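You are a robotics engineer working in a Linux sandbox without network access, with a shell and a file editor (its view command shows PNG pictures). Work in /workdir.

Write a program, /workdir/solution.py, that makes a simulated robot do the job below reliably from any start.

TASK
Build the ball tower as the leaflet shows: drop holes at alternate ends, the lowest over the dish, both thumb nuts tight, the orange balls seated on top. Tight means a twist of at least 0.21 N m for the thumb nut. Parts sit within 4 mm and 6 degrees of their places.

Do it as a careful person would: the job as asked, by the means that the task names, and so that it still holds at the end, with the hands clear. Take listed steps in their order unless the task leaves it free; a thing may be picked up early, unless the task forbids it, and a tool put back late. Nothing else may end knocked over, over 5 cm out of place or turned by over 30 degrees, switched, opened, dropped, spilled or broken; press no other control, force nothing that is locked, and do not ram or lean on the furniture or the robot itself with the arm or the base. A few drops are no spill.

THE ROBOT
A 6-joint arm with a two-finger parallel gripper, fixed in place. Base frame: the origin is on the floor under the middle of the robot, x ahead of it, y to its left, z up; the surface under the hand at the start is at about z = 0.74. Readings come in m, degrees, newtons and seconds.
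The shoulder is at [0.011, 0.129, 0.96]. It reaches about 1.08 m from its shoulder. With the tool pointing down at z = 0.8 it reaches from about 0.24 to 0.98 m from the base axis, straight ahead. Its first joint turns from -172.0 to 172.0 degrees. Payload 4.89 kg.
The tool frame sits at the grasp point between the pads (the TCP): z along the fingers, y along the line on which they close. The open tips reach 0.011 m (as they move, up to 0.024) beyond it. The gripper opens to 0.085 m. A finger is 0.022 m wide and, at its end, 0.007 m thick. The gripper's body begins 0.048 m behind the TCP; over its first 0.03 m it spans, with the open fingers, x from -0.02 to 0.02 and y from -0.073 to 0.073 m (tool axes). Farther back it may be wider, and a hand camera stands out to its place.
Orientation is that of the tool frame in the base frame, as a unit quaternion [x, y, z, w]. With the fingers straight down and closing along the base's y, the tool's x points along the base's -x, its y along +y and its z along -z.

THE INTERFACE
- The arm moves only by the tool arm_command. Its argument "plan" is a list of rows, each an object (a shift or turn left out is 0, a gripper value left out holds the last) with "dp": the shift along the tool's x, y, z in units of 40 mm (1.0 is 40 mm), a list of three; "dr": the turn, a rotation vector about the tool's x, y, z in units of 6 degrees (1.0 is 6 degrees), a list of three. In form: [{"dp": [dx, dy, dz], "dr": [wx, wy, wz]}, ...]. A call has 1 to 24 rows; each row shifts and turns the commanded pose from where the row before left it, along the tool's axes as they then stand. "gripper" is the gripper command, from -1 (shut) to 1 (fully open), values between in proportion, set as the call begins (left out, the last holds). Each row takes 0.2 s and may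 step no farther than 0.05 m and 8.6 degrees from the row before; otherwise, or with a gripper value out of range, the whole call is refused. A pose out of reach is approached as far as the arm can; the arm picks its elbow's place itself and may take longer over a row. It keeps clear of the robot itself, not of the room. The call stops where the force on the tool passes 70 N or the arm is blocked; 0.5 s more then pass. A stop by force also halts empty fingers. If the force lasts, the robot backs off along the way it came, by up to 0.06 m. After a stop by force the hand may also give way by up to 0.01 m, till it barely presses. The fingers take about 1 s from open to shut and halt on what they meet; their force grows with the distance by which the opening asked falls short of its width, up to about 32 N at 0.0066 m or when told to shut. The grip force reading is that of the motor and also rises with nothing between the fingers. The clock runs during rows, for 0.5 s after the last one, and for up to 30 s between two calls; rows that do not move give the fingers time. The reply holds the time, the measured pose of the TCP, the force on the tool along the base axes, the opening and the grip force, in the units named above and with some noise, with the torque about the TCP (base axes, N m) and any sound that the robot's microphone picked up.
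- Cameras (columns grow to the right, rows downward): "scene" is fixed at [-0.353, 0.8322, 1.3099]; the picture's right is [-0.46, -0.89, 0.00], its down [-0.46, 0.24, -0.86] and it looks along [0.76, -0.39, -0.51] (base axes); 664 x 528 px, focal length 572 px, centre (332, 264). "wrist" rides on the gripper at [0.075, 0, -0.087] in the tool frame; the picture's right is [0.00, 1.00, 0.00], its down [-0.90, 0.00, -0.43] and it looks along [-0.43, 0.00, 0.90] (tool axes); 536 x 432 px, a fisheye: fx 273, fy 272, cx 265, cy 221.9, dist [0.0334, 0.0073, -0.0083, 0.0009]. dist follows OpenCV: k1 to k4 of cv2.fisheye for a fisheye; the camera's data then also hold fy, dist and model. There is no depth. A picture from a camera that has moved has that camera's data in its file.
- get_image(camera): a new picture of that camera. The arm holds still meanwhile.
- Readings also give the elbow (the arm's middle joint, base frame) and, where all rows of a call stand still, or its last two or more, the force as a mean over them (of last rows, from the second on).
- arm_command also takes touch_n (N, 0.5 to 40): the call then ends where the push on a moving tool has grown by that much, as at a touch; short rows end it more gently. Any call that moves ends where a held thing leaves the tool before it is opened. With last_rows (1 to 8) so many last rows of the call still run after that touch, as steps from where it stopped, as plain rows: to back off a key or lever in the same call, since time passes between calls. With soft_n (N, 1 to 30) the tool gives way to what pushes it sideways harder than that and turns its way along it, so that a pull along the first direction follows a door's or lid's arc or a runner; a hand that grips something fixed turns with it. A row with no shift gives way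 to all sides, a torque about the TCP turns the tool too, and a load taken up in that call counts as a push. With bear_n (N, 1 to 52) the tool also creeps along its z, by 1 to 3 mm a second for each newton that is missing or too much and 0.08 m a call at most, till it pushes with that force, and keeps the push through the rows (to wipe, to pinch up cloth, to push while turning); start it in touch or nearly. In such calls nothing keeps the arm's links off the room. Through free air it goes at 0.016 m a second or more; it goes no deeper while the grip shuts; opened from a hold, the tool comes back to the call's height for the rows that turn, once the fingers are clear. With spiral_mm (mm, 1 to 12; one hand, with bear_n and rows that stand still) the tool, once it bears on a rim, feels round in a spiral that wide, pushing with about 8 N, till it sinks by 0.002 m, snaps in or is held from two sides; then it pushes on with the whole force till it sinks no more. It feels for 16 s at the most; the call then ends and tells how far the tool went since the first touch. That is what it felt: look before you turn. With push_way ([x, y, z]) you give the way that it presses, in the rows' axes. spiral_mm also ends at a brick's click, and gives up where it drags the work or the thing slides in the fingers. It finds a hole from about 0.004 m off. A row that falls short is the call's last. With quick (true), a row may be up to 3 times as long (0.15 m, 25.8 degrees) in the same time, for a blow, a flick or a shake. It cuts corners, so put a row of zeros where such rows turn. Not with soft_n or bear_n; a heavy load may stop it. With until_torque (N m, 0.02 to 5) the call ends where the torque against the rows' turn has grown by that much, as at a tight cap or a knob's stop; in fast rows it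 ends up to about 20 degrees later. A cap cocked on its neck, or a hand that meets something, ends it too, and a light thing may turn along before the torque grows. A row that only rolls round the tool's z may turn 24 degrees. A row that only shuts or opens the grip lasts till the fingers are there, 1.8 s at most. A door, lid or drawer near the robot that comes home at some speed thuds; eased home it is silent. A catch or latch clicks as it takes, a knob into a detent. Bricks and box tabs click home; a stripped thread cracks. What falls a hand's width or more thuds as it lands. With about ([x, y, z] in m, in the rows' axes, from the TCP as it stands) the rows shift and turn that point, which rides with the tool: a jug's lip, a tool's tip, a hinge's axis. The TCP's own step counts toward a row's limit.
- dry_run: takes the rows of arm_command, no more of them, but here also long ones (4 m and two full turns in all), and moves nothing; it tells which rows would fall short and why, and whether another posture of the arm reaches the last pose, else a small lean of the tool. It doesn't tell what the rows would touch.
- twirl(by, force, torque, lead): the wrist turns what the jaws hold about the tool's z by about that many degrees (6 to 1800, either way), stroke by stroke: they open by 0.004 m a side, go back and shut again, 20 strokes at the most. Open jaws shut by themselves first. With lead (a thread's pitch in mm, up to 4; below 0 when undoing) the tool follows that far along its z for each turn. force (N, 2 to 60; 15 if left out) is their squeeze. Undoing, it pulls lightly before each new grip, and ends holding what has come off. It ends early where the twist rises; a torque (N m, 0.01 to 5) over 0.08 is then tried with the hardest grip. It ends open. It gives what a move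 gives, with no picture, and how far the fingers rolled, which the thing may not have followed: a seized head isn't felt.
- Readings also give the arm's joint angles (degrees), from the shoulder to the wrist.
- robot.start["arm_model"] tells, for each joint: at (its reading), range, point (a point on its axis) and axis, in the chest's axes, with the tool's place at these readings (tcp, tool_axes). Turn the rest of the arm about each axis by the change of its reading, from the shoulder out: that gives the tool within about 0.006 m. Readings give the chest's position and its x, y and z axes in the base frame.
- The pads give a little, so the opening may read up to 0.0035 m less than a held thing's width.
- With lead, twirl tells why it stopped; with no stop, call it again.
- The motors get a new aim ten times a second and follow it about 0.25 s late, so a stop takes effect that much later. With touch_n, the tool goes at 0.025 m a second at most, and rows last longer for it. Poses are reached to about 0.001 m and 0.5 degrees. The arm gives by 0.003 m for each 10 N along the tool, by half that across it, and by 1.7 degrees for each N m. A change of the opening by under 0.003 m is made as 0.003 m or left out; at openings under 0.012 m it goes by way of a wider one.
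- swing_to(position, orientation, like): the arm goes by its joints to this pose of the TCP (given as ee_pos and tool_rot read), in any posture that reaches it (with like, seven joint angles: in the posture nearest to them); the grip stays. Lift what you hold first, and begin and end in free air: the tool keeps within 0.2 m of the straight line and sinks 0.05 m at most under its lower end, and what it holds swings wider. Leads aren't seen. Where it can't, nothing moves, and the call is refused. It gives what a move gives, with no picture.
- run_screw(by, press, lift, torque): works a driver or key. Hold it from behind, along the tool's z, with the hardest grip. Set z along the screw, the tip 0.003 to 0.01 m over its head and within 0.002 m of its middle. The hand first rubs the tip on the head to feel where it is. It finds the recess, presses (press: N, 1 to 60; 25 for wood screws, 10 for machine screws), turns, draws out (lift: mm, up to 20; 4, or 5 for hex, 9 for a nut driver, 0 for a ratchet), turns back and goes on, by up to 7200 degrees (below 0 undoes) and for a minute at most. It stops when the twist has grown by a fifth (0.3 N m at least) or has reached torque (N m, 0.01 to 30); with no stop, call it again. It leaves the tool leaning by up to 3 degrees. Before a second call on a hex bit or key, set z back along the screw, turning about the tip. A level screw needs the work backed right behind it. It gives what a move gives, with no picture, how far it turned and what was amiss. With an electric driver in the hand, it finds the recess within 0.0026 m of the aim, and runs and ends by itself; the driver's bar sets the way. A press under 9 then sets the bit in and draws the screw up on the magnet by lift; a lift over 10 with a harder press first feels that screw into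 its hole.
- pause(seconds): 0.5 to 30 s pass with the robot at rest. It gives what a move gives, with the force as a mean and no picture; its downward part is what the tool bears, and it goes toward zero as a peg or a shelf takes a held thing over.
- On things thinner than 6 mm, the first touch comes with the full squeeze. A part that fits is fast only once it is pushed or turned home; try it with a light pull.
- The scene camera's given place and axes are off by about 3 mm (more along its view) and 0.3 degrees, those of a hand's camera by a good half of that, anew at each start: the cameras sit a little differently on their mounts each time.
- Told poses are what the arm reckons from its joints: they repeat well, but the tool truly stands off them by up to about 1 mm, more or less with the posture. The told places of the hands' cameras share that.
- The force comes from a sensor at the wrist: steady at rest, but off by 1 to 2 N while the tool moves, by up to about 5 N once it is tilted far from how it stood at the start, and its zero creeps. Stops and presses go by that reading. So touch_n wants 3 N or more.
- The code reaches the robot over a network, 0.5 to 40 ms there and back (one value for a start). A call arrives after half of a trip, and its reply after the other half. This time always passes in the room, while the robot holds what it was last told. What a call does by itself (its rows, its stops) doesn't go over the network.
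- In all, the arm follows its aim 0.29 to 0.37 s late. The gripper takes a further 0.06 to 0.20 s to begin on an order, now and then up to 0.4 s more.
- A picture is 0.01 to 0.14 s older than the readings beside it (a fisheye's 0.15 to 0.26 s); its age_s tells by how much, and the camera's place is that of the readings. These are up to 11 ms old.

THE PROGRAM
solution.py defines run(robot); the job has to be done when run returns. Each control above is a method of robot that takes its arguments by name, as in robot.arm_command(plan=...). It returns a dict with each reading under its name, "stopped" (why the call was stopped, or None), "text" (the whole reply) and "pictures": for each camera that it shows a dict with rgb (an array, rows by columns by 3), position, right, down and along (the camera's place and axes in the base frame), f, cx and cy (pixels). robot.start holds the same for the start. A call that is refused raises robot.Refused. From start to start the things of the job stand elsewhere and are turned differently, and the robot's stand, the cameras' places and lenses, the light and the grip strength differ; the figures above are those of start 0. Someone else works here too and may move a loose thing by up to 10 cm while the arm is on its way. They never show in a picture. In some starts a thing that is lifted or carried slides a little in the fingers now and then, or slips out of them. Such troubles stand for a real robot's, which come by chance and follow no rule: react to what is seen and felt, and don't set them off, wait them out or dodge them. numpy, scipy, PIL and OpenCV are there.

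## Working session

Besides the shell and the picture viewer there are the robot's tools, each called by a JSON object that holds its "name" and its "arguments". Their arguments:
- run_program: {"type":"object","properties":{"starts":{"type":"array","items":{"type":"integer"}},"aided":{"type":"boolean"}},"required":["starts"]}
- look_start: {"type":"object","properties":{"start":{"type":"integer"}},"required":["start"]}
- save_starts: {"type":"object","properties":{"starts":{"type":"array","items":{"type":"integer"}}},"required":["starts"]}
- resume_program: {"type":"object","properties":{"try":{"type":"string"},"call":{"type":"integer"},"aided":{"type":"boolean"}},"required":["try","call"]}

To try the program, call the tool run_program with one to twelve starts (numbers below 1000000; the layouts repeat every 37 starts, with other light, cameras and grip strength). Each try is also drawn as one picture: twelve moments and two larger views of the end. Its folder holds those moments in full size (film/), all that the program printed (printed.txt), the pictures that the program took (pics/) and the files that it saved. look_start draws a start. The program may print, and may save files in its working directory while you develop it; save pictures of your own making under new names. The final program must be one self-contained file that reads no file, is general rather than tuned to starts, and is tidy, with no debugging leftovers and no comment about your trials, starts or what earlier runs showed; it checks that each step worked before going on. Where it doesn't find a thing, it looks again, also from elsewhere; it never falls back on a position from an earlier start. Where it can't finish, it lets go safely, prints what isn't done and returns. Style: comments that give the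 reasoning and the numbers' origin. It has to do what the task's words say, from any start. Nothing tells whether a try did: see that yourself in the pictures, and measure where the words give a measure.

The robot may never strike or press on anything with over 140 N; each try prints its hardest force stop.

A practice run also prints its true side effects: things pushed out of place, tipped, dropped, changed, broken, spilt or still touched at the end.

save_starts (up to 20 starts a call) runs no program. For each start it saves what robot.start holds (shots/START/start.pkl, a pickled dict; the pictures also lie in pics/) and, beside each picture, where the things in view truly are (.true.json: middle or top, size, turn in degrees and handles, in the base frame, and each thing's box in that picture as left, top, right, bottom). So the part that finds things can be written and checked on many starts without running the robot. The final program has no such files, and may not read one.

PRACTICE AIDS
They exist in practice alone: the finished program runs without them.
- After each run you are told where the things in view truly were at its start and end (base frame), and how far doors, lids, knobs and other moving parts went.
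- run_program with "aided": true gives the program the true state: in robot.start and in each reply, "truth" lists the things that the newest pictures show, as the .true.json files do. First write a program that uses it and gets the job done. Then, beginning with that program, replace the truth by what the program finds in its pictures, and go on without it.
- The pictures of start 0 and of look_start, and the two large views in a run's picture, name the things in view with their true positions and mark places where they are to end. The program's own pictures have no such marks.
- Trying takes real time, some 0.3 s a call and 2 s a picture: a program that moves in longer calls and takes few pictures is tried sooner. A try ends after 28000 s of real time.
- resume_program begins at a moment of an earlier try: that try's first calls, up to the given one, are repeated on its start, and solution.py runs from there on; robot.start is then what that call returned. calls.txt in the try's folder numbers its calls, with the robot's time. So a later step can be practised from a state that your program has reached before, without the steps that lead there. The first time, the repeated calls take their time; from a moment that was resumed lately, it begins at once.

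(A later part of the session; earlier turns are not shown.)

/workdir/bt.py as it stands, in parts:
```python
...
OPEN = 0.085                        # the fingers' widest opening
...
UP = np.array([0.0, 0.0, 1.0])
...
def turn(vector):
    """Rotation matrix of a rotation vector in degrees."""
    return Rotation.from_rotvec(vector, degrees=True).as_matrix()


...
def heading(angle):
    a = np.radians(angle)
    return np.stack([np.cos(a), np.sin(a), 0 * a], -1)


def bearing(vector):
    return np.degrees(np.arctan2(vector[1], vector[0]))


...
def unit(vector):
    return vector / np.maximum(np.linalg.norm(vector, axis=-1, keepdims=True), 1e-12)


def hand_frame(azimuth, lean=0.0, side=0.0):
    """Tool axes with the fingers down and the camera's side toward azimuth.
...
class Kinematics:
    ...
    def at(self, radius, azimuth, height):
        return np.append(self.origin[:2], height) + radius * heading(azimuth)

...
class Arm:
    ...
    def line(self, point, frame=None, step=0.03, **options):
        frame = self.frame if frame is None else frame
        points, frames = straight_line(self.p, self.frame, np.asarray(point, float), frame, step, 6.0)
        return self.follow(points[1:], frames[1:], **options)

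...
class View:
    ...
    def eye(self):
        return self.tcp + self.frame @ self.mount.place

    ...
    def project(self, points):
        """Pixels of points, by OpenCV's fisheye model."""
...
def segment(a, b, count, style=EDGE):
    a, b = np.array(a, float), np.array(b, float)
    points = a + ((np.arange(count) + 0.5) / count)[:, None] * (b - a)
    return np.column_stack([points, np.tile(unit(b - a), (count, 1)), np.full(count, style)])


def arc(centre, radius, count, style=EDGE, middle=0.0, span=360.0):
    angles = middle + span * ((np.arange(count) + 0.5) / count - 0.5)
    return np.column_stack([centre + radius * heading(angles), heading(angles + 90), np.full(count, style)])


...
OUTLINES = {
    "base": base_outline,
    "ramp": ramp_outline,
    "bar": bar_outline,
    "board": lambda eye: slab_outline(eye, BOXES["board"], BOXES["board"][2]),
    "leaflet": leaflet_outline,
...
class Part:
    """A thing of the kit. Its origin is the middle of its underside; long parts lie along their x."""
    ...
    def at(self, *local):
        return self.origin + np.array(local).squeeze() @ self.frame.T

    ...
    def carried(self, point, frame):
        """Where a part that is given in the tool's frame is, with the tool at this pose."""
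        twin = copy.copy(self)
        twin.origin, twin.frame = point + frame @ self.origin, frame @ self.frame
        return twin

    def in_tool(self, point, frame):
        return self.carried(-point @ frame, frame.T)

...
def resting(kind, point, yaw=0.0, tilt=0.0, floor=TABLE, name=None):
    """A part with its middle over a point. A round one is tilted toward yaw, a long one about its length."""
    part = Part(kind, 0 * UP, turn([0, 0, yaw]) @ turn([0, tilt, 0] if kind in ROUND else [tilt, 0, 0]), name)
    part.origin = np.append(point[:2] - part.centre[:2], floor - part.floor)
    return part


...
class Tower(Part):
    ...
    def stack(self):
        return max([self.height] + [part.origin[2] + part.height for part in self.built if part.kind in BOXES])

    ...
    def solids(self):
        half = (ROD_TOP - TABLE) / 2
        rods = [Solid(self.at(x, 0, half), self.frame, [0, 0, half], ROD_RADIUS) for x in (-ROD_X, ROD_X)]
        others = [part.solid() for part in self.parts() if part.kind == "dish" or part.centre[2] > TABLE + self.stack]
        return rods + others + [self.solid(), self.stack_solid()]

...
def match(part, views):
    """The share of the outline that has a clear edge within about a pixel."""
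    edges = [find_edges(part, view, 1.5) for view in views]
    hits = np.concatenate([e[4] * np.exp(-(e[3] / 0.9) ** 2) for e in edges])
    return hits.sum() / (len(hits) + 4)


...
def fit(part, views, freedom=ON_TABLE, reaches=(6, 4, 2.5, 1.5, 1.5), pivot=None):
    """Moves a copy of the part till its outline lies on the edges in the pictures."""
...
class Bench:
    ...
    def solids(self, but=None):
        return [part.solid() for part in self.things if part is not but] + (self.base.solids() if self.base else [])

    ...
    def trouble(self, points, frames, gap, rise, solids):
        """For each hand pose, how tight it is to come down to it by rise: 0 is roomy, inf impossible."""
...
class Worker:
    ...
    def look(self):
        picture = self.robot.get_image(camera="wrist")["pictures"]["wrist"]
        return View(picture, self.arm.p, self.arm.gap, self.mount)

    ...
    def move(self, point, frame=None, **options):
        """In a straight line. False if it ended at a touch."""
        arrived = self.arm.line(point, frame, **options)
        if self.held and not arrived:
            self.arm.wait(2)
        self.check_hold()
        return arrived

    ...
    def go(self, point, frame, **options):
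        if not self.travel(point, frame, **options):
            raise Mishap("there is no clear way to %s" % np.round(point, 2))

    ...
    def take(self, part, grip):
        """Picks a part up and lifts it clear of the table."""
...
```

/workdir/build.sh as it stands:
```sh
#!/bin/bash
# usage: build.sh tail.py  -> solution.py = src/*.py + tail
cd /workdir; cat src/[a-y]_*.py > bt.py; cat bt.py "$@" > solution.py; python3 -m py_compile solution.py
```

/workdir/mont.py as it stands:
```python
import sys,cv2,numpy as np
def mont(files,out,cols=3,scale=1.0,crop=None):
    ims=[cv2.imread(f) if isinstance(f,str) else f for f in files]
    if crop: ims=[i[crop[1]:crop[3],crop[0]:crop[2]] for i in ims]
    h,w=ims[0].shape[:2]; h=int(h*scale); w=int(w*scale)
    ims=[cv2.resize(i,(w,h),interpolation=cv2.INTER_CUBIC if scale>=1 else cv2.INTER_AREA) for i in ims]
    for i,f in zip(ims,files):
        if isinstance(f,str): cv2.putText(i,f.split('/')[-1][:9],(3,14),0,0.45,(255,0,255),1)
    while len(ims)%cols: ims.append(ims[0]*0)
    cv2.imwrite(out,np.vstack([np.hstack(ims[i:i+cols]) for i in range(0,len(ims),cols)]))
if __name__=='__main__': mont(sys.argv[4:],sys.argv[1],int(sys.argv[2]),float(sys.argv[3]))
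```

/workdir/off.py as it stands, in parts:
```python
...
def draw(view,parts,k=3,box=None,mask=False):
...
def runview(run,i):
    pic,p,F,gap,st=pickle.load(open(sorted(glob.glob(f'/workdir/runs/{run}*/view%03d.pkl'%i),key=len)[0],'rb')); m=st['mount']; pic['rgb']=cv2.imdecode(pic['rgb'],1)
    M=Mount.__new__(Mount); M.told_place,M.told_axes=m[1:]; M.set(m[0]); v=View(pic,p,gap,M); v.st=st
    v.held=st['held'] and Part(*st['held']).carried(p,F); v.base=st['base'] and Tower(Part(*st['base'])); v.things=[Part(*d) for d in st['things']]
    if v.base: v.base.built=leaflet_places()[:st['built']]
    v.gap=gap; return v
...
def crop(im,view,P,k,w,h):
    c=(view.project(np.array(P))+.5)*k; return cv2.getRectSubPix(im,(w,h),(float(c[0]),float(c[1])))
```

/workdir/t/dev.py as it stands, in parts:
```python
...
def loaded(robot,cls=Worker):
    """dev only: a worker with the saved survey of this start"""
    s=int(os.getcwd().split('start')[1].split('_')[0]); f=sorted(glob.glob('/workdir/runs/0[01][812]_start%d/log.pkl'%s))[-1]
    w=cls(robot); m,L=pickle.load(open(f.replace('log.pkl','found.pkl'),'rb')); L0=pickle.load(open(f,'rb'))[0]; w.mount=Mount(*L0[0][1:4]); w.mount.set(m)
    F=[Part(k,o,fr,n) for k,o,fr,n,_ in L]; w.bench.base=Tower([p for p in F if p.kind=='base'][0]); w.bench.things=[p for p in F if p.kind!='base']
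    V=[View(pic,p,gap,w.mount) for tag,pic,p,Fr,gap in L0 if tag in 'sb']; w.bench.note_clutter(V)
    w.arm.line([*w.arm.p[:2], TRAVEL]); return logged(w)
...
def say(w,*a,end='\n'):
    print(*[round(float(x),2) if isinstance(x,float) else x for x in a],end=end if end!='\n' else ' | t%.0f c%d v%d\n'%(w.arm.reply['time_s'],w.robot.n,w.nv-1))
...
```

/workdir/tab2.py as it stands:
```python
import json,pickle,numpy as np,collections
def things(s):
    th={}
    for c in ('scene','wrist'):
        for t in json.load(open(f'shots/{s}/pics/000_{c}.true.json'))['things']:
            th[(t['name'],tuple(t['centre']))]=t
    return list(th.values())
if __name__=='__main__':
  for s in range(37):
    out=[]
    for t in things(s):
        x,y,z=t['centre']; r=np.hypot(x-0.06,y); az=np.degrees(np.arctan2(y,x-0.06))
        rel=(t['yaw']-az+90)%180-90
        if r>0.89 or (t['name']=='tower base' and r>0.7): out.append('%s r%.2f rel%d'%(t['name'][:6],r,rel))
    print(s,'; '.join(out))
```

{"name": "run_program", "arguments": {"starts": [39,40,43,44], "aided": true}}

```text
start 39: the program ran to its end; ended at 293 s after 144 calls; force stops 0; side effects: none; picture: runs/039_start39/film.png
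truly, at the start (base frame, m): tower base middle [0.369, 0.372, 0.851], turned -123.0 degrees; catch dish middle [0.307, 0.831, 0.748], turned 79.0 degrees; metal spacer middle [0.224, 0.467, 0.752], turned -144.0 degrees; metal spacer middle [0.521, 0.509, 0.752], turned -179.0 degrees; red tower ramp middle [0.716, 0.264, 0.747], turned -47.0 degrees; metal spacer middle [0.468, 0.645, 0.752], turned -132.0 degrees; metal spacer middle [0.592, 0.44, 0.752], turned 78.0 degrees; yellow tower ramp middle [0.793, 0.445, 0.747], turned 133.0 degrees; metal spacer middle [0.285, 0.616, 0.76], turned 119.0 degrees; metal spacer middle [0.158, 0.699, 0.752], turned -131.0 degrees; green tower ramp middle [0.578, 0.279, 0.747], turned 141.0 degrees; metal spacer middle [0.353, 0.493, 0.752], turned 37.0 degrees; metal spacer middle [0.119, 0.8, 0.752], turned 25.0 degrees; blue tower ramp middle [0.751, 0.368, 0.747], turned 132.0 degrees; top bar middle [0.678, 0.568, 0.754], turned 38.0 degrees; orange ball middle [0.245, 0.523, 0.749], turned -13.0 degrees
truly, at the end (base frame, m): tower base middle [0.332, 0.38, 0.851], turned -106.0 degrees; catch dish middle [0.592, 0.375, 0.758], turned 35.0 degrees; metal spacer middle [0.224, 0.467, 0.752], turned -144.0 degrees; metal spacer middle [0.521, 0.509, 0.752], turned -179.0 degrees; red tower ramp middle [0.776, 0.275, 0.747], turned -34.0 degrees; metal spacer middle [0.468, 0.645, 0.752], turned -132.0 degrees; metal spacer middle [0.592, 0.44, 0.752], turned 78.0 degrees; yellow tower ramp middle [0.793, 0.445, 0.747], turned 133.0 degrees; metal spacer middle [0.285, 0.616, 0.76], turned 119.0 degrees; metal spacer middle [0.158, 0.699, 0.752], turned -131.0 degrees; green tower ramp middle [0.593, 0.266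, 0.747], turned 156.0 degrees; metal spacer middle [0.316, 0.508, 0.752], turned 50.0 degrees; metal spacer middle [0.119, 0.8, 0.752], turned 25.0 degrees; blue tower ramp middle [0.751, 0.368, 0.747], turned 132.0 degrees; top bar middle [0.317, 0.686, 0.768], turned 136.0 degrees; orange ball middle [0.607, 0.278, 0.764], turned -58.0 degrees
                                                                                                                                                                                                                                                                                                                                                                                                                                                                                                                                                                                                                                                                                                                                                                                                                                                                                                                                                                                                                                                                                                                                                                                                                                                                                                                                                                                                                                                                                                                                                                                                                                                                                                                                                                                                                                                                                                                                                                                                                                                                                                                                   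                                                                                                                                                                                                                                                                                                                                                                                                                                                            
end

start 40: the program ran to its end; ended at 230 s after 115 calls; force stops 0; side effects: none; picture: runs/039_start40/film.png
truly, at the start (base frame, m): tower base middle [0.604, 0.381, 0.851], turned 137.0 degrees; catch dish middle [0.412, 0.738, 0.748], turned 133.0 degrees; metal spacer middle [0.448, 0.333, 0.752], turned 20.0 degrees; metal spacer middle [0.394, 0.527, 0.76], turned 42.0 degrees; red tower ramp middle [0.632, 0.07, 0.747], turned 171.0 degrees; metal spacer middle [0.378, 0.698, 0.752], turned -35.0 degrees; metal spacer middle [0.47, 0.38, 0.752], turned 136.0 degrees; yellow tower ramp middle [0.903, 0.243, 0.747], turned 147.0 degrees; metal spacer middle [0.669, 0.512, 0.752], turned -24.0 degrees; metal spacer middle [0.253, 0.413, 0.752], turned -17.0 degrees; green tower ramp middle [0.78, 0.124, 0.747], turned 127.0 degrees; metal spacer middle [0.503, 0.249, 0.752], turned -157.0 degrees; metal spacer middle [0.456, 0.684, 0.752], turned -89.0 degrees; blue tower ramp middle [0.967, 0.411, 0.747], turned 167.0 degrees; top bar middle [0.792, 0.501, 0.754], turned -143.0 degrees; orange ball middle [0.312, 0.578, 0.755], turned 135.0 degrees
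truly, at the end (base frame, m): tower base middle [0.604, 0.381, 0.851], turned 137.0 degrees; catch dish middle [0.277, 0.43, 0.748], turned 99.0 degrees; metal spacer middle [0.448, 0.333, 0.752], turned 20.0 degrees; metal spacer middle [0.394, 0.527, 0.76], turned 42.0 degrees; red tower ramp middle [0.54, 0.086, 0.747], turned 170.0 degrees; metal spacer middle [0.378, 0.698, 0.752], turned -35.0 degrees; metal spacer middle [0.47, 0.38, 0.752], turned 136.0 degrees; yellow tower ramp middle [0.903, 0.243, 0.747], turned 147.0 degrees; metal spacer middle [0.669, 0.512, 0.752], turned -24.0 degrees; metal spacer middle [0.248, 0.412, 0.752], turned -8.0 degrees; green tower ramp middle [0.678, 0.103, 0.756], turned 178.0 degrees; metal spacer middle [0.503, 0.249, 0.752], turned -157.0 degrees; metal spacer middle [0.456, 0.684, 0.752], turned -89.0 degrees; blue tower ramp middle [0.967, 0.411, 0.747], turned 167.0 degrees; top bar middle [0.526, 0.189, 0.754], turned -162.0 degrees; orange ball middle [0.312, 0.578, 0.755], turned 135.0 degrees
                                                                                                                                                                                                                                                                                                                                                                                                                                                                                                                                                                                                                                                                                                                                                                                                                                                                                                                                                                                                                                                                                                                                                                                                                                                                                                                                                                                 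                                                                                                                                                                                                                                                                                                                                                                                                                                                                                                                                                                                                                                                                                                                                                                                                                                                                                                                                                                                                                                                                                                                                                                                                              
end

start 43: the program ran to its end; ended at 223 s after 111 calls; force stops 0; side effects: none; picture: runs/039_start43/film.png
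truly, at the start (base frame, m): tower base middle [0.561, 0.392, 0.851], turned -44.0 degrees; catch dish middle [0.343, 0.78, 0.748], turned 0.0 degrees; metal spacer middle [0.31, 0.692, 0.76], turned 120.0 degrees; metal spacer middle [0.228, 0.658, 0.752], turned -13.0 degrees; red tower ramp middle [0.913, 0.431, 0.747], turned -51.0 degrees; metal spacer middle [0.489, 0.298, 0.752], turned 3.0 degrees; metal spacer middle [0.672, 0.492, 0.752], turned 142.0 degrees; yellow tower ramp middle [0.837, 0.317, 0.747], turned -50.0 degrees; metal spacer middle [0.389, 0.739, 0.752], turned 105.0 degrees; metal spacer middle [0.24, 0.719, 0.752], turned 29.0 degrees; green tower ramp middle [0.522, 0.174, 0.747], turned -135.0 degrees; metal spacer middle [0.403, 0.441, 0.752], turned -119.0 degrees; metal spacer middle [0.615, 0.452, 0.752], turned -77.0 degrees; blue tower ramp middle [0.775, 0.198, 0.747], turned 127.0 degrees; top bar middle [0.851, 0.397, 0.754], turned 137.0 degrees; orange ball middle [0.167, 0.587, 0.749], turned -106.0 degrees
truly, at the end (base frame, m): tower base middle [0.561, 0.392, 0.851], turned -44.0 degrees; catch dish middle [0.2, 0.534, 0.748], turned -61.0 degrees; metal spacer middle [0.31, 0.692, 0.76], turned 120.0 degrees; metal spacer middle [0.228, 0.658, 0.752], turned -13.0 degrees; red tower ramp middle [0.913, 0.431, 0.747], turned -51.0 degrees; metal spacer middle [0.489, 0.298, 0.752], turned 3.0 degrees; metal spacer middle [0.672, 0.492, 0.752], turned 142.0 degrees; yellow tower ramp middle [0.837, 0.317, 0.747], turned -50.0 degrees; metal spacer middle [0.389, 0.739, 0.752], turned 105.0 degrees; metal spacer middle [0.24, 0.719, 0.752], turned 29.0 degrees; green tower ramp middle [0.455, 0.238, 0.747],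 turned 164.0 degrees; metal spacer middle [0.403, 0.441, 0.752], turned -119.0 degrees; metal spacer middle [0.615, 0.452, 0.752], turned -77.0 degrees; blue tower ramp middle [0.775, 0.198, 0.747], turned 127.0 degrees; top bar middle [0.698, 0.147, 0.769], turned 122.0 degrees; orange ball middle [0.167, 0.587, 0.749], turned -106.0 degrees
                                                                                                                                                                                                                                                                                                                                                                                                                                                                                                                                                                                                                                                                                                                                                                                                                                                                                                                                                                                                                                                                                                                                                                                                                                                                                                                                                                                                                                                                                                                                                                                                                                                                                                                                                                                                                                                                                                                                                                                                                                                                                                                                      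                                                                                                                                                                                                                                                                                                                                                                                                                                                         
end

start 44: the program ran to its end; ended at 279 s after 145 calls; force stops 0; side effects: none; picture: runs/039_start44/film.png
truly, at the start (base frame, m): tower base middle [0.378, 0.404, 0.851], turned -136.0 degrees; catch dish middle [0.408, 0.757, 0.748], turned 158.0 degrees; metal spacer middle [0.598, 0.462, 0.752], turned -104.0 degrees; metal spacer middle [0.381, 0.672, 0.76], turned -63.0 degrees; red tower ramp middle [0.748, 0.193, 0.747], turned -44.0 degrees; metal spacer middle [0.497, 0.407, 0.752], turned -7.0 degrees; metal spacer middle [0.27, 0.569, 0.748], turned 139.0 degrees; yellow tower ramp middle [0.818, 0.327, 0.747], turned 132.0 degrees; metal spacer middle [0.554, 0.54, 0.752], turned -139.0 degrees; metal spacer middle [0.164, 0.537, 0.752], turned -141.0 degrees; green tower ramp middle [0.601, 0.243, 0.747], turned -44.0 degrees; metal spacer middle [0.184, 0.727, 0.752], turned 129.0 degrees; metal spacer middle [0.634, 0.393, 0.752], turned 84.0 degrees; blue tower ramp middle [0.765, 0.277, 0.747], turned 131.0 degrees; top bar middle [0.859, 0.452, 0.754], turned -40.0 degrees; orange ball middle [0.255, 0.454, 0.749], turned -176.0 degrees
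truly, at the end (base frame, m): tower base middle [0.378, 0.404, 0.851], turned -136.0 degrees; catch dish middle [0.132, 0.614, 0.748], turned -180.0 degrees; metal spacer middle [0.598, 0.462, 0.752], turned -104.0 degrees; metal spacer middle [0.381, 0.672, 0.76], turned -63.0 degrees; red tower ramp middle [0.796, 0.135, 0.747], turned -34.0 degrees; metal spacer middle [0.497, 0.407, 0.752], turned -7.0 degrees; metal spacer middle [0.27, 0.569, 0.748], turned 139.0 degrees; yellow tower ramp middle [0.818, 0.327, 0.747], turned 132.0 degrees; metal spacer middle [0.554, 0.54, 0.752], turned -139.0 degrees; metal spacer middle [0.166, 0.538, 0.752], turned -143.0 degrees; green tower ramp middle [0.56, 0.266, 0.747], turned -21.0 degrees; metal spacer middle [0.184, 0.727, 0.752], turned 129.0 degrees; metal spacer middle [0.633, 0.397, 0.752], turned 82.0 degrees; blue tower ramp middle [0.765, 0.277, 0.747], turned 131.0 degrees; top bar middle [0.853, 0.456, 0.754], turned -35.0 degrees; orange ball middle [0.542, 0.306, 0.749], turned -90.0 degrees
                                                                                                                                                                                                                                                                                                                                                                                                                                                                                                                                                                                                                                                                                                                                                                                                                                                                                                                                                                                                                                                                                                                                                                                                                                                                                                                                                                           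                                                                                                                                                                                                                                                                                                                                                                                                                                                                                                                                                                                                                                                                                                                                                                                                                                                                                                                                                                                                                                                                                                                                                                                                                    
end
```

```bash
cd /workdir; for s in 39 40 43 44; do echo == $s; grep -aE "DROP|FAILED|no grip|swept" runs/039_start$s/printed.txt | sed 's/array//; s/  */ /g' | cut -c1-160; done
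```

```text
== 39
DROP funnel [] | t41 c16 v2
DROP nut [] | t72 c32 v5
nut no grip
DROP dish (([ 3.03, -6.43, 18. ]), [0.592, 0.375, 0.758], 35.0, 29) | t112 c50 v8
DROP bar (([-33.97, -87.43, 28. ]), [0.317, 0.686, 0.768], 136.0, 157) | t152 c66 v11
DROP red (([33.03, 19.57, 7. ]), [0.776, 0.275, 0.747], -34.0, 0) | t186 c82 v14
DROP green (([-9.97, 10.57, 7. ]), [0.593, 0.266, 0.747], 156.0, 0) | t218 c98 v17
DROP ball (([-23.97, -33.43, 24. ]), [0.607, 0.278, 0.764], -58.0, 5) | t258 c116 v20
swept | t293 c143 v33
== 40
DROP funnel [] | t39 c15 v2
nut no grip
nut no grip
DROP dish (([-50.86, -23.76, 8. ]), [0.277, 0.43, 0.748], 99.0, 0) | t74 c31 v5
DROP bar (([ 2.14, -0.76, 14. ]), [0.526, 0.187, 0.754], -164.0, 0) | t112 c48 v8
take red [0. 0.] 0.07 [-0.9 0.4] FAILED red the red is not where it was | t123 c53 v9
DROP green (([ 0.14, 41.24, 16. ]), [0.678, 0.103, 0.756], 178.0, 16) | t159 c71 v12
DROP ball (([-43.86, 124.24, 15. ]), [0.312, 0.578, 0.755], 135.0, 0) | t193 c87 v15
swept | t230 c114 v28
== 43
DROP funnel [] | t40 c15 v2
nut no grip
nut no grip
DROP dish (([-36.3 , -11.49, 8. ]), [0.2, 0.534, 0.748], -61.0, 0) | t82 c34 v5
DROP bar (([-28.3 , 7.51, 29. ]), [0.698, 0.147, 0.769], 122.0, 8) | t123 c51 v8
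red no grip
DROP green (([-19.3 , 28.51, 7. ]), [0.455, 0.238, 0.747], 164.0, 0) | t156 c67 v11
DROP ball (([-97.3 , 41.51, 9. ]), [0.167, 0.587, 0.749], -106.0, 0) | t187 c83 v14
swept | t223 c110 v27
== 44
DROP funnel [] | t31 c14 v2
take nut [0. 0.] 0.72 [-0.36 0.51] gap 28.0 30.4 LOST at [0.57 0.42 0.82] FAILED nut the nut is not in the fingers | t48 c23 v3
DROP nut [] | t83 c41 v6
DROP dish (([-21.47, -27.68, 8. ]), [0.132, 0.614, 0.748], -180.0, 0) | t115 c57 v9
take bar [0. 0.] 0.8 [-0.49 0.4 ] gap 36.0 29.7 LOST at [0.82 0.48 0.83] FAILED bar the bar is not in the fingers | t135 c65 v10
DROP red (([-1.47, -2.68, 7. ]), [0.796, 0.135, 0.747], -34.0, 180) | t175 c84 v13
DROP green (([ 0.53, 30.32, 7. ]), [0.56, 0.266, 0.747], -21.0, 0) | t207 c100 v16
DROP ball (([-17.47, -27.68, 9. ]), [0.542, 0.306, 0.749], -90.0, 154) | t244 c117 v19
swept | t279 c144 v32
```

```bash
cd /workdir && cat > t/o5.py <<'E'
import sys; sys.path.insert(0,'/workdir')
from off import *
ims=[]
for s,idx in ((39,(2,5,11,20)),(40,(2,12,15)),(43,(2,8,14)),(44,(2,6))):
    for i in idx:
        v=runview('039_start%d'%s,i); im=v.data['rgb'][:330,40:496,::-1].copy(); cv2.putText(im,'%d/%d'%(s,i),(5,20),0,.6,(255,0,255),2); ims.append(im)
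        print(s,i,[(t['name'],t['centre'],t['tilt']) for t in v.st['truth'] if 'nut' in t['name'] or 'hop' in t['name']])
mont(ims,'v/a.png',4)
E
python3 t/o5.py
```

```text
39 2 []
39 5 []
39 11 []
39 20 []
40 2 []
40 12 []
40 15 []
43 2 []
43 8 []
43 14 []
44 2 []
44 6 []
```

View /workdir/v/a.png

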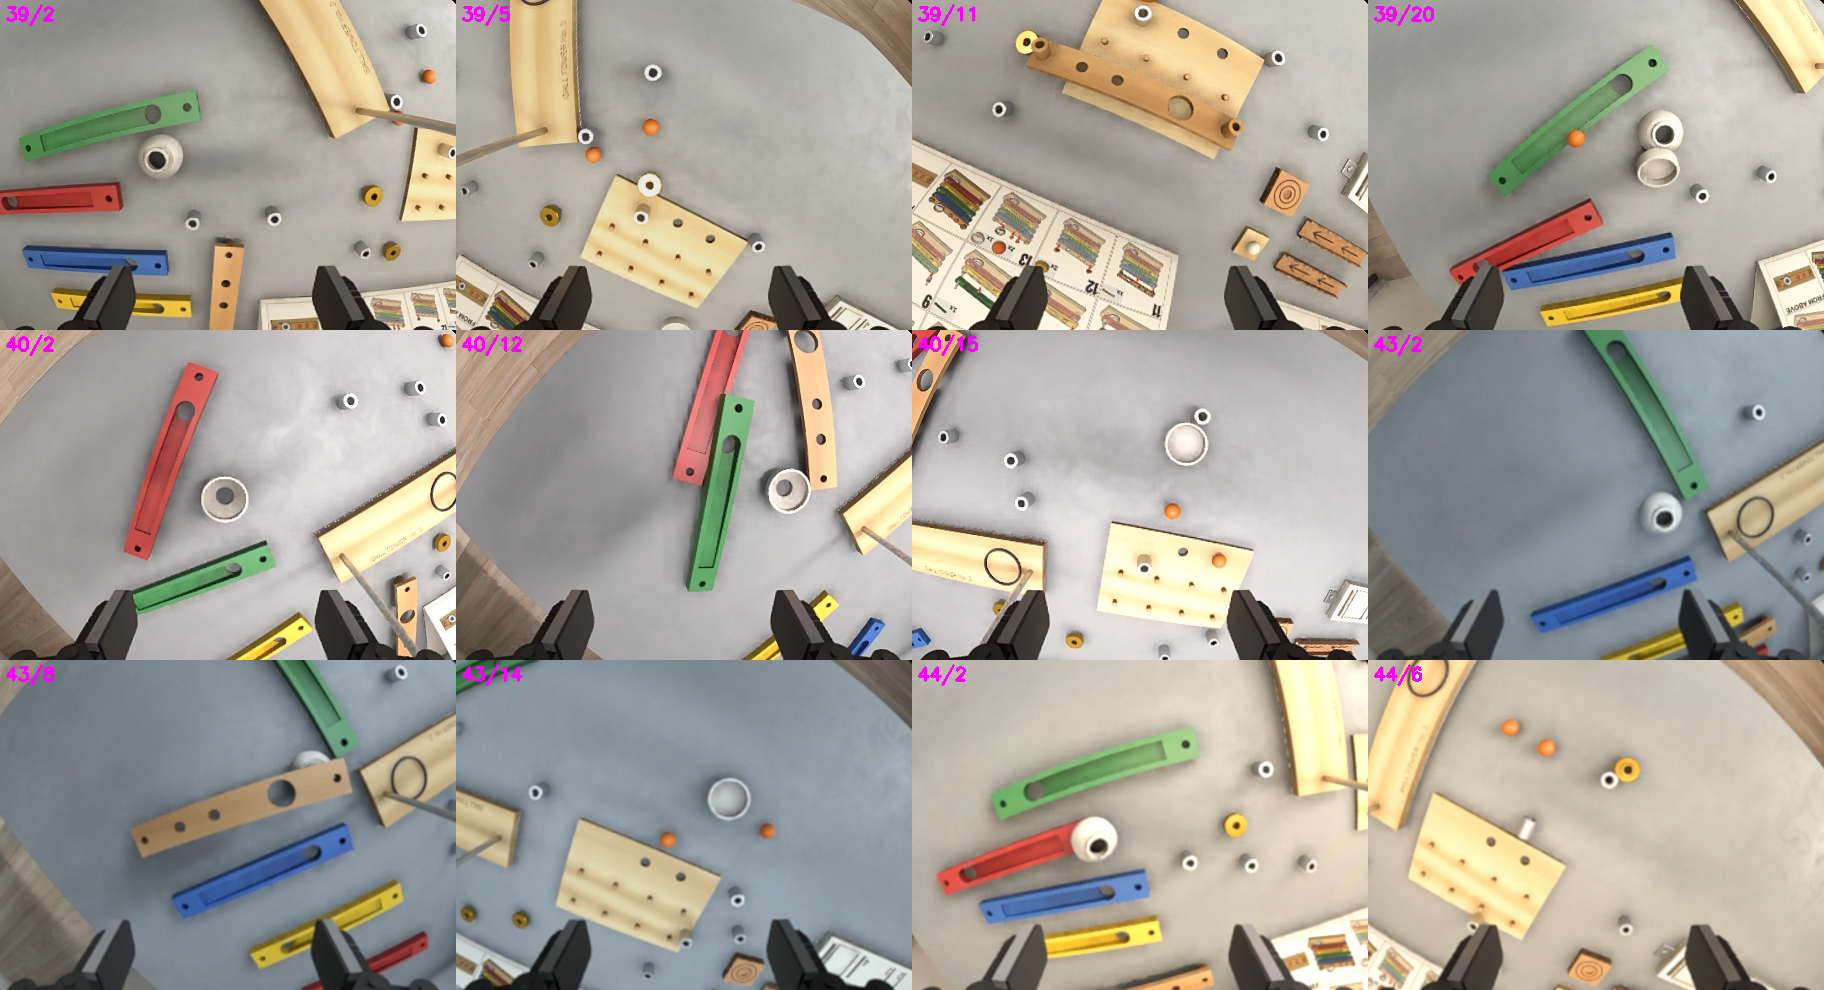

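```bash
cd /workdir
cat > t/o6.py <<'E'
import sys; sys.path.insert(0,'/workdir')
from off import *
import bt
def turned_outline(eye, profile):
    profile=np.array(profile); rows=[]; toward=bearing(eye)
    for (r0,z0),(r1,z1) in zip(profile,np.roll(profile,-1,0)):
        if r0: rows.append(arc(z0*UP,r0,int(8+1200*r0)))
        if z1>z0:
            cosine=(r0+(eye[2]-z0)*(r1-r0)/(z1-z0))/max(np.hypot(*eye[:2]),1e-6)
            if abs(cosine)<1:
                for way in heading(toward+np.degrees(np.arccos(cosine))*np.array([1,-1])):
                    rows.append(segment(r0*way+z0*UP,r1*way+z1*UP,int((z1-z0)/.003)+1))
    rows=np.vstack(rows)
    body=cv2.fillPoly(np.zeros((160,160),np.uint8),[np.int32(profile*4000+[0,8])],1); body=cv2.erode(body,np.ones((3,3),np.uint8))
    sights=rows[:,None,:3]+np.linspace(.001,.055,55)[:,None]*unit(eye-rows[:,None,:3])
    r,z=np.int32(np.clip([np.hypot(sights[...,0],sights[...,1])*4000,sights[...,2]*4000+8],0,159))
    return rows[~body[z,r].any(1)]
def nutp(x): return np.array([(x[0],0),(x[1],0),(x[1],x[2]),(x[3],x[2]),(x[3],14),(x[0],14)])/1000
def funp(x): return np.array([(10.4,0),(x[0],0),(x[0],x[1]),(26,x[2]),(26,28),(23.4,28),(23.4,x[2]+1),(10.4,x[1]+1)])/1000
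if __name__=='__main__':
    from scipy.optimize import minimize
    ims=[]
    V=[runview('038_start7',i) for i in (123,124,125)]+[runview('038_start3',i) for i in (113,115)]
    FR=lambda v: np.hstack([np.diag([.005,.001,.0001,1,3,.5])[:,:3]@v.frame.T,np.diag([.005,.001,.0001,1,3,.5])[:,3:]@v.frame.T])
    def flip(p): return Part(p.kind,p.at(0,0,p.height),p.frame@turn([180,0,0]))
    v0=V[0]; H=flip(v0.held).in_tool(v0.tcp,v0.frame)
    for x in ([4.4,7.3,5,13.8],[4.4,7.3,6,13.8],[4.4,7.3,4,13.8],[4.2,7.8,5,13.8],[4.2,7,5,13.8],[4.2,7.5,6,13.8],[4.2,7.5,7,13.8]):
        bt.OUTLINES['nut']=lambda e: turned_outline(e,nutp(x)); P=[fit(H.carried(v.tcp,v.frame),[v],FR(v)) for v in V[:3]]
        print(x,[round(p.match,2) for p in P])
        if x[1:3]==[7.5,6]: ims+=[crop(draw(v,[p],5),v,p.centre,5,440,440) for v,p in zip(V,P)]
    v=runview('039_start39',2); bt.OUTLINES['funnel']=lambda e: turned_outline(e,funp([13,8,20]))
    for run,i,px in (('039_start39',2,(200,156)),('039_start43',2,(333,181)),('039_start39',20,(333,131))):
        v=runview(run,i); G=np.stack(np.meshgrid(np.arange(0,1,.002),np.arange(0,1,.002),[.75]),-1).reshape(-1,3); c=G[np.argmin(np.linalg.norm(v.project(G)-px,axis=1))]
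        p=fit(resting('funnel',c,0,180),[v]); print(run,p.centre,p.match); ims.append(crop(draw(v,[p],7),v,p.centre,7,440,440))
    mont(ims,'v/a.png',3)
E
python3 t/o6.py
```

```text
[4.4, 7.3, 5, 13.8] [np.float64(0.28), np.float64(0.25), np.float64(0.35)]
[4.4, 7.3, 6, 13.8] [np.float64(0.22), np.float64(0.29), np.float64(0.27)]
[4.4, 7.3, 4, 13.8] [np.float64(0.37), np.float64(0.32), np.float64(0.35)]
[4.2, 7.8, 5, 13.8] [np.float64(0.32), np.float64(0.27), np.float64(0.32)]
[4.2, 7, 5, 13.8] [np.float64(0.38), np.float64(0.29), np.float64(0.29)]
[4.2, 7.5, 6, 13.8] [np.float64(0.27), np.float64(0.33), np.float64(0.26)]
[4.2, 7.5, 7, 13.8] [np.float64(0.34), np.float64(0.4), np.float64(0.34)]
039_start39 [0.56 0.36 0.75] 0.7205837885041572
039_start43 [0.64 0.22 0.75] 0.45451019716839186
039_start39 [0.56 0.36 0.75] 0.5643871858719021
```

View /workdir/v/a.png

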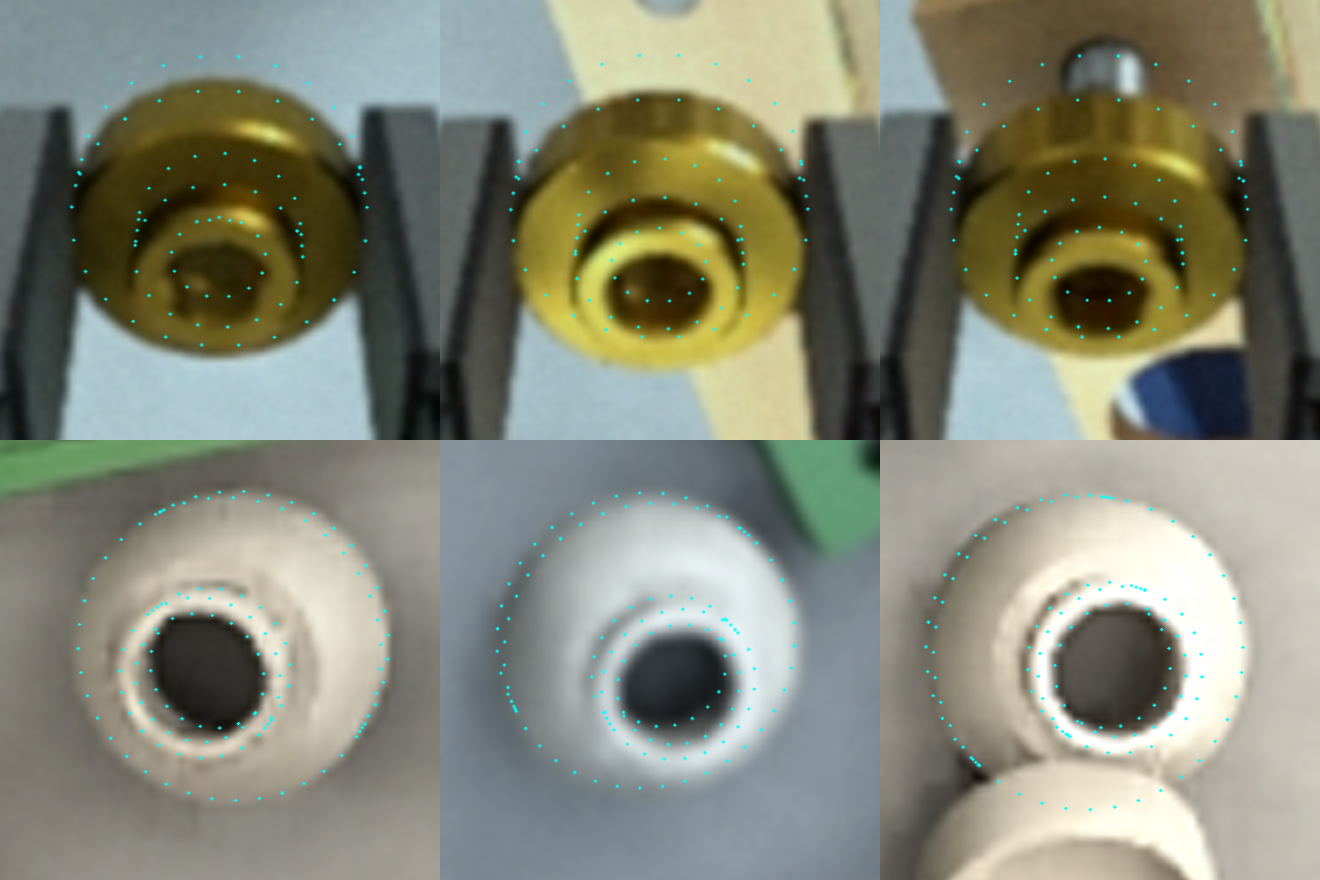

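```bash
cd /workdir && cat > t/e11.py <<'E'

def run(robot):
    """dev: low side views of parts"""
    w=loaded(robot,Builder); b=w.bench
    for name,x in [('funnel',0),('nut',0),('dish',0),('bar',0.108),('bar',-0.108)]:
        P=[];F=[];who=[]
        for part in [p for p in b.things if p.name==name]:
            for az in range(0,360,15):
                for lean in (45,38):
                    fr=hand_frame(az,lean); c=part.at(x,0,0.012); eye=c+0.10*(heading(az)*np.cos(np.radians(27))+UP*np.sin(np.radians(27)))
                    P.append(eye-fr@w.mount.place); F.append(fr); who.append(part)
        cost=b.trouble(np.array(P),np.array(F),OPEN,0.08,b.solids()); i=np.argmin(cost)
        if not np.isfinite(cost[i]): print(name,'none'); continue
        w.go(P[i]+0.08*UP,F[i],gap=OPEN); w.move(P[i],F[i],step=0.005,touch_n=6,still=3); w.look(); say(w,name,cost[i],who[i].origin*1000,x)
        w.move(P[i]+0.08*UP,step=0.015,still=2)
    print(' '*3000); print('end')
E
sed -i 's/0.10\*(heading(az)\*np.cos(np.radians(27))+UP\*np.sin(np.radians(27)))/0.15*(heading(az)*np.cos(np.radians(el))+UP*np.sin(np.radians(el)))/; s/for lean in (45,38):/for lean,el in ((48,14),(45,17),(42,20)):/' t/e11.py; ./build.sh t/dev.py t/e11.py
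```

```text
(no output)
```

{"name": "run_program", "arguments": {"starts": [39], "aided": true}}

```text
start 39: the program ran to its end; ended at 82 s after 30 calls; force stops 0; side effects: none; picture: runs/040_start39/film.png
truly, at the start (base frame, m): tower base middle [0.369, 0.372, 0.851], turned -123.0 degrees; catch dish middle [0.307, 0.831, 0.748], turned 79.0 degrees; metal spacer middle [0.224, 0.467, 0.752], turned -144.0 degrees; metal spacer middle [0.521, 0.509, 0.752], turned -179.0 degrees; red tower ramp middle [0.716, 0.264, 0.747], turned -47.0 degrees; metal spacer middle [0.468, 0.645, 0.752], turned -132.0 degrees; metal spacer middle [0.592, 0.44, 0.752], turned 78.0 degrees; yellow tower ramp middle [0.793, 0.445, 0.747], turned 133.0 degrees; metal spacer middle [0.285, 0.616, 0.76], turned 119.0 degrees; metal spacer middle [0.158, 0.699, 0.752], turned -131.0 degrees; green tower ramp middle [0.578, 0.279, 0.747], turned 141.0 degrees; metal spacer middle [0.353, 0.493, 0.752], turned 37.0 degrees; metal spacer middle [0.119, 0.8, 0.752], turned 25.0 degrees; blue tower ramp middle [0.751, 0.368, 0.747], turned 132.0 degrees; top bar middle [0.678, 0.568, 0.754], turned 38.0 degrees; orange ball middle [0.245, 0.523, 0.749], turned -13.0 degrees
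truly, at the end (base frame, m): tower base middle [0.369, 0.372, 0.851], turned -123.0 degrees; catch dish middle [0.307, 0.831, 0.748], turned 79.0 degrees; metal spacer middle [0.224, 0.467, 0.752], turned -144.0 degrees; metal spacer middle [0.521, 0.509, 0.752], turned -179.0 degrees; red tower ramp middle [0.716, 0.264, 0.747], turned -47.0 degrees; metal spacer middle [0.468, 0.645, 0.752], turned -132.0 degrees; metal spacer middle [0.592, 0.44, 0.752], turned 78.0 degrees; yellow tower ramp middle [0.793, 0.445, 0.747], turned 133.0 degrees; metal spacer middle [0.285, 0.616, 0.76], turned 119.0 degrees; metal spacer middle [0.158, 0.699, 0.752], turned -131.0 degrees; green tower ramp middle [0.578, 0.279, 0.747], turned 141.0 degrees; metal spacer middle [0.353, 0.493, 0.752], turned 37.0 degrees; metal spacer middle [0.119, 0.8, 0.752], turned 25.0 degrees; blue tower ramp middle [0.751, 0.368, 0.747], turned 132.0 degrees; top bar middle [0.678, 0.568, 0.754], turned 38.0 degrees; orange ball middle [0.245, 0.523, 0.749], turned -13.0 degrees
                                                                                                                                                                                                                                                                                                                                                                                                                                                                                                                                                                                                                                                                                                                                                                                                                                                                                                                                                                                                                                                                                                                                                                                                                                                                                                                                                                              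                                                                                                                                                                                                                                                                                                                                                                                                                                                                                                                                                                                                                                                                                                                                                                                                                                                                                                                                                                                                                                                                                                                                                                                                                 
end
```

```bash
cd /workdir && grep -a . runs/040_start39/printed.txt | cut -c1-150 | head; cat > t/o7.py <<'E'
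import sys,re; sys.path.insert(0,'/workdir')
from off import *
ims=[]
for l in open('runs/040_start39/printed.txt'):
    m=re.match(r'(\w+) [\d.]+ \[([^\]]*)\] ([-\d.]+) .* v(\d+)',l)
    if not m: continue
    v=runview('040_start39',int(m[4])); o=np.array(m[2].split(),float)/1000; p=min(v.things,key=lambda p:np.linalg.norm(p.origin-o)); c=p.at(float(m[3]),0,0)
    side=unit(np.cross(UP,v.eye-c)); k=7
    # a picture rectified on the upright plane through the axis
    X,Z=np.meshgrid(np.arange(-32*k,32*k)/k/1000,np.arange(42*k,-14*k,-1)/k/1000)
    im=cv2.remap(v.data['rgb'][:,:,::-1],np.float32(v.project(c+X[...,None]*side+Z[...,None]*UP)),None,cv2.INTER_CUBIC)
    for z in range(0,40,5): cv2.line(im,(0,(42-z)*k),(14+(z%10==0)*14,(42-z)*k),(255,0,255),1)
    for x in range(-30,31,5): cv2.line(im,((32+x)*k,0),((32+x)*k,10+(x%10==0)*10),(255,0,255),1)
    print(m[1],np.degrees(np.arcsin(unit(v.eye-c)[2])),np.linalg.norm(v.eye-c)); ims.append(im)
mont(ims,'v/a.png',3)
E
python3 t/o7.py
```

```text
funnel 0.06 [389.71 746.99 740.  ] 0 | t14 c4 v0
nut 0.09 [410.2  588.68 740.  ] 0 | t30 c10 v1
dish 0.01 [307.59 831.43 740.  ] 0 | t46 c16 v2
bar 0.06 [678.25 568.19 740.  ] 0.11 | t64 c22 v3
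bar 0.03 [678.25 568.19 740.  ] -0.11 | t80 c28 v4
                                                                                                                                                      
end
funnel 18.40285222412317 0.15278710011349667
nut 18.106353610961403 0.1532125637755448
dish 18.29848343276183 0.15238731372126343
bar 18.229749046881082 0.15482051343863637
bar 24.454939559951566 0.15226034038314548
```

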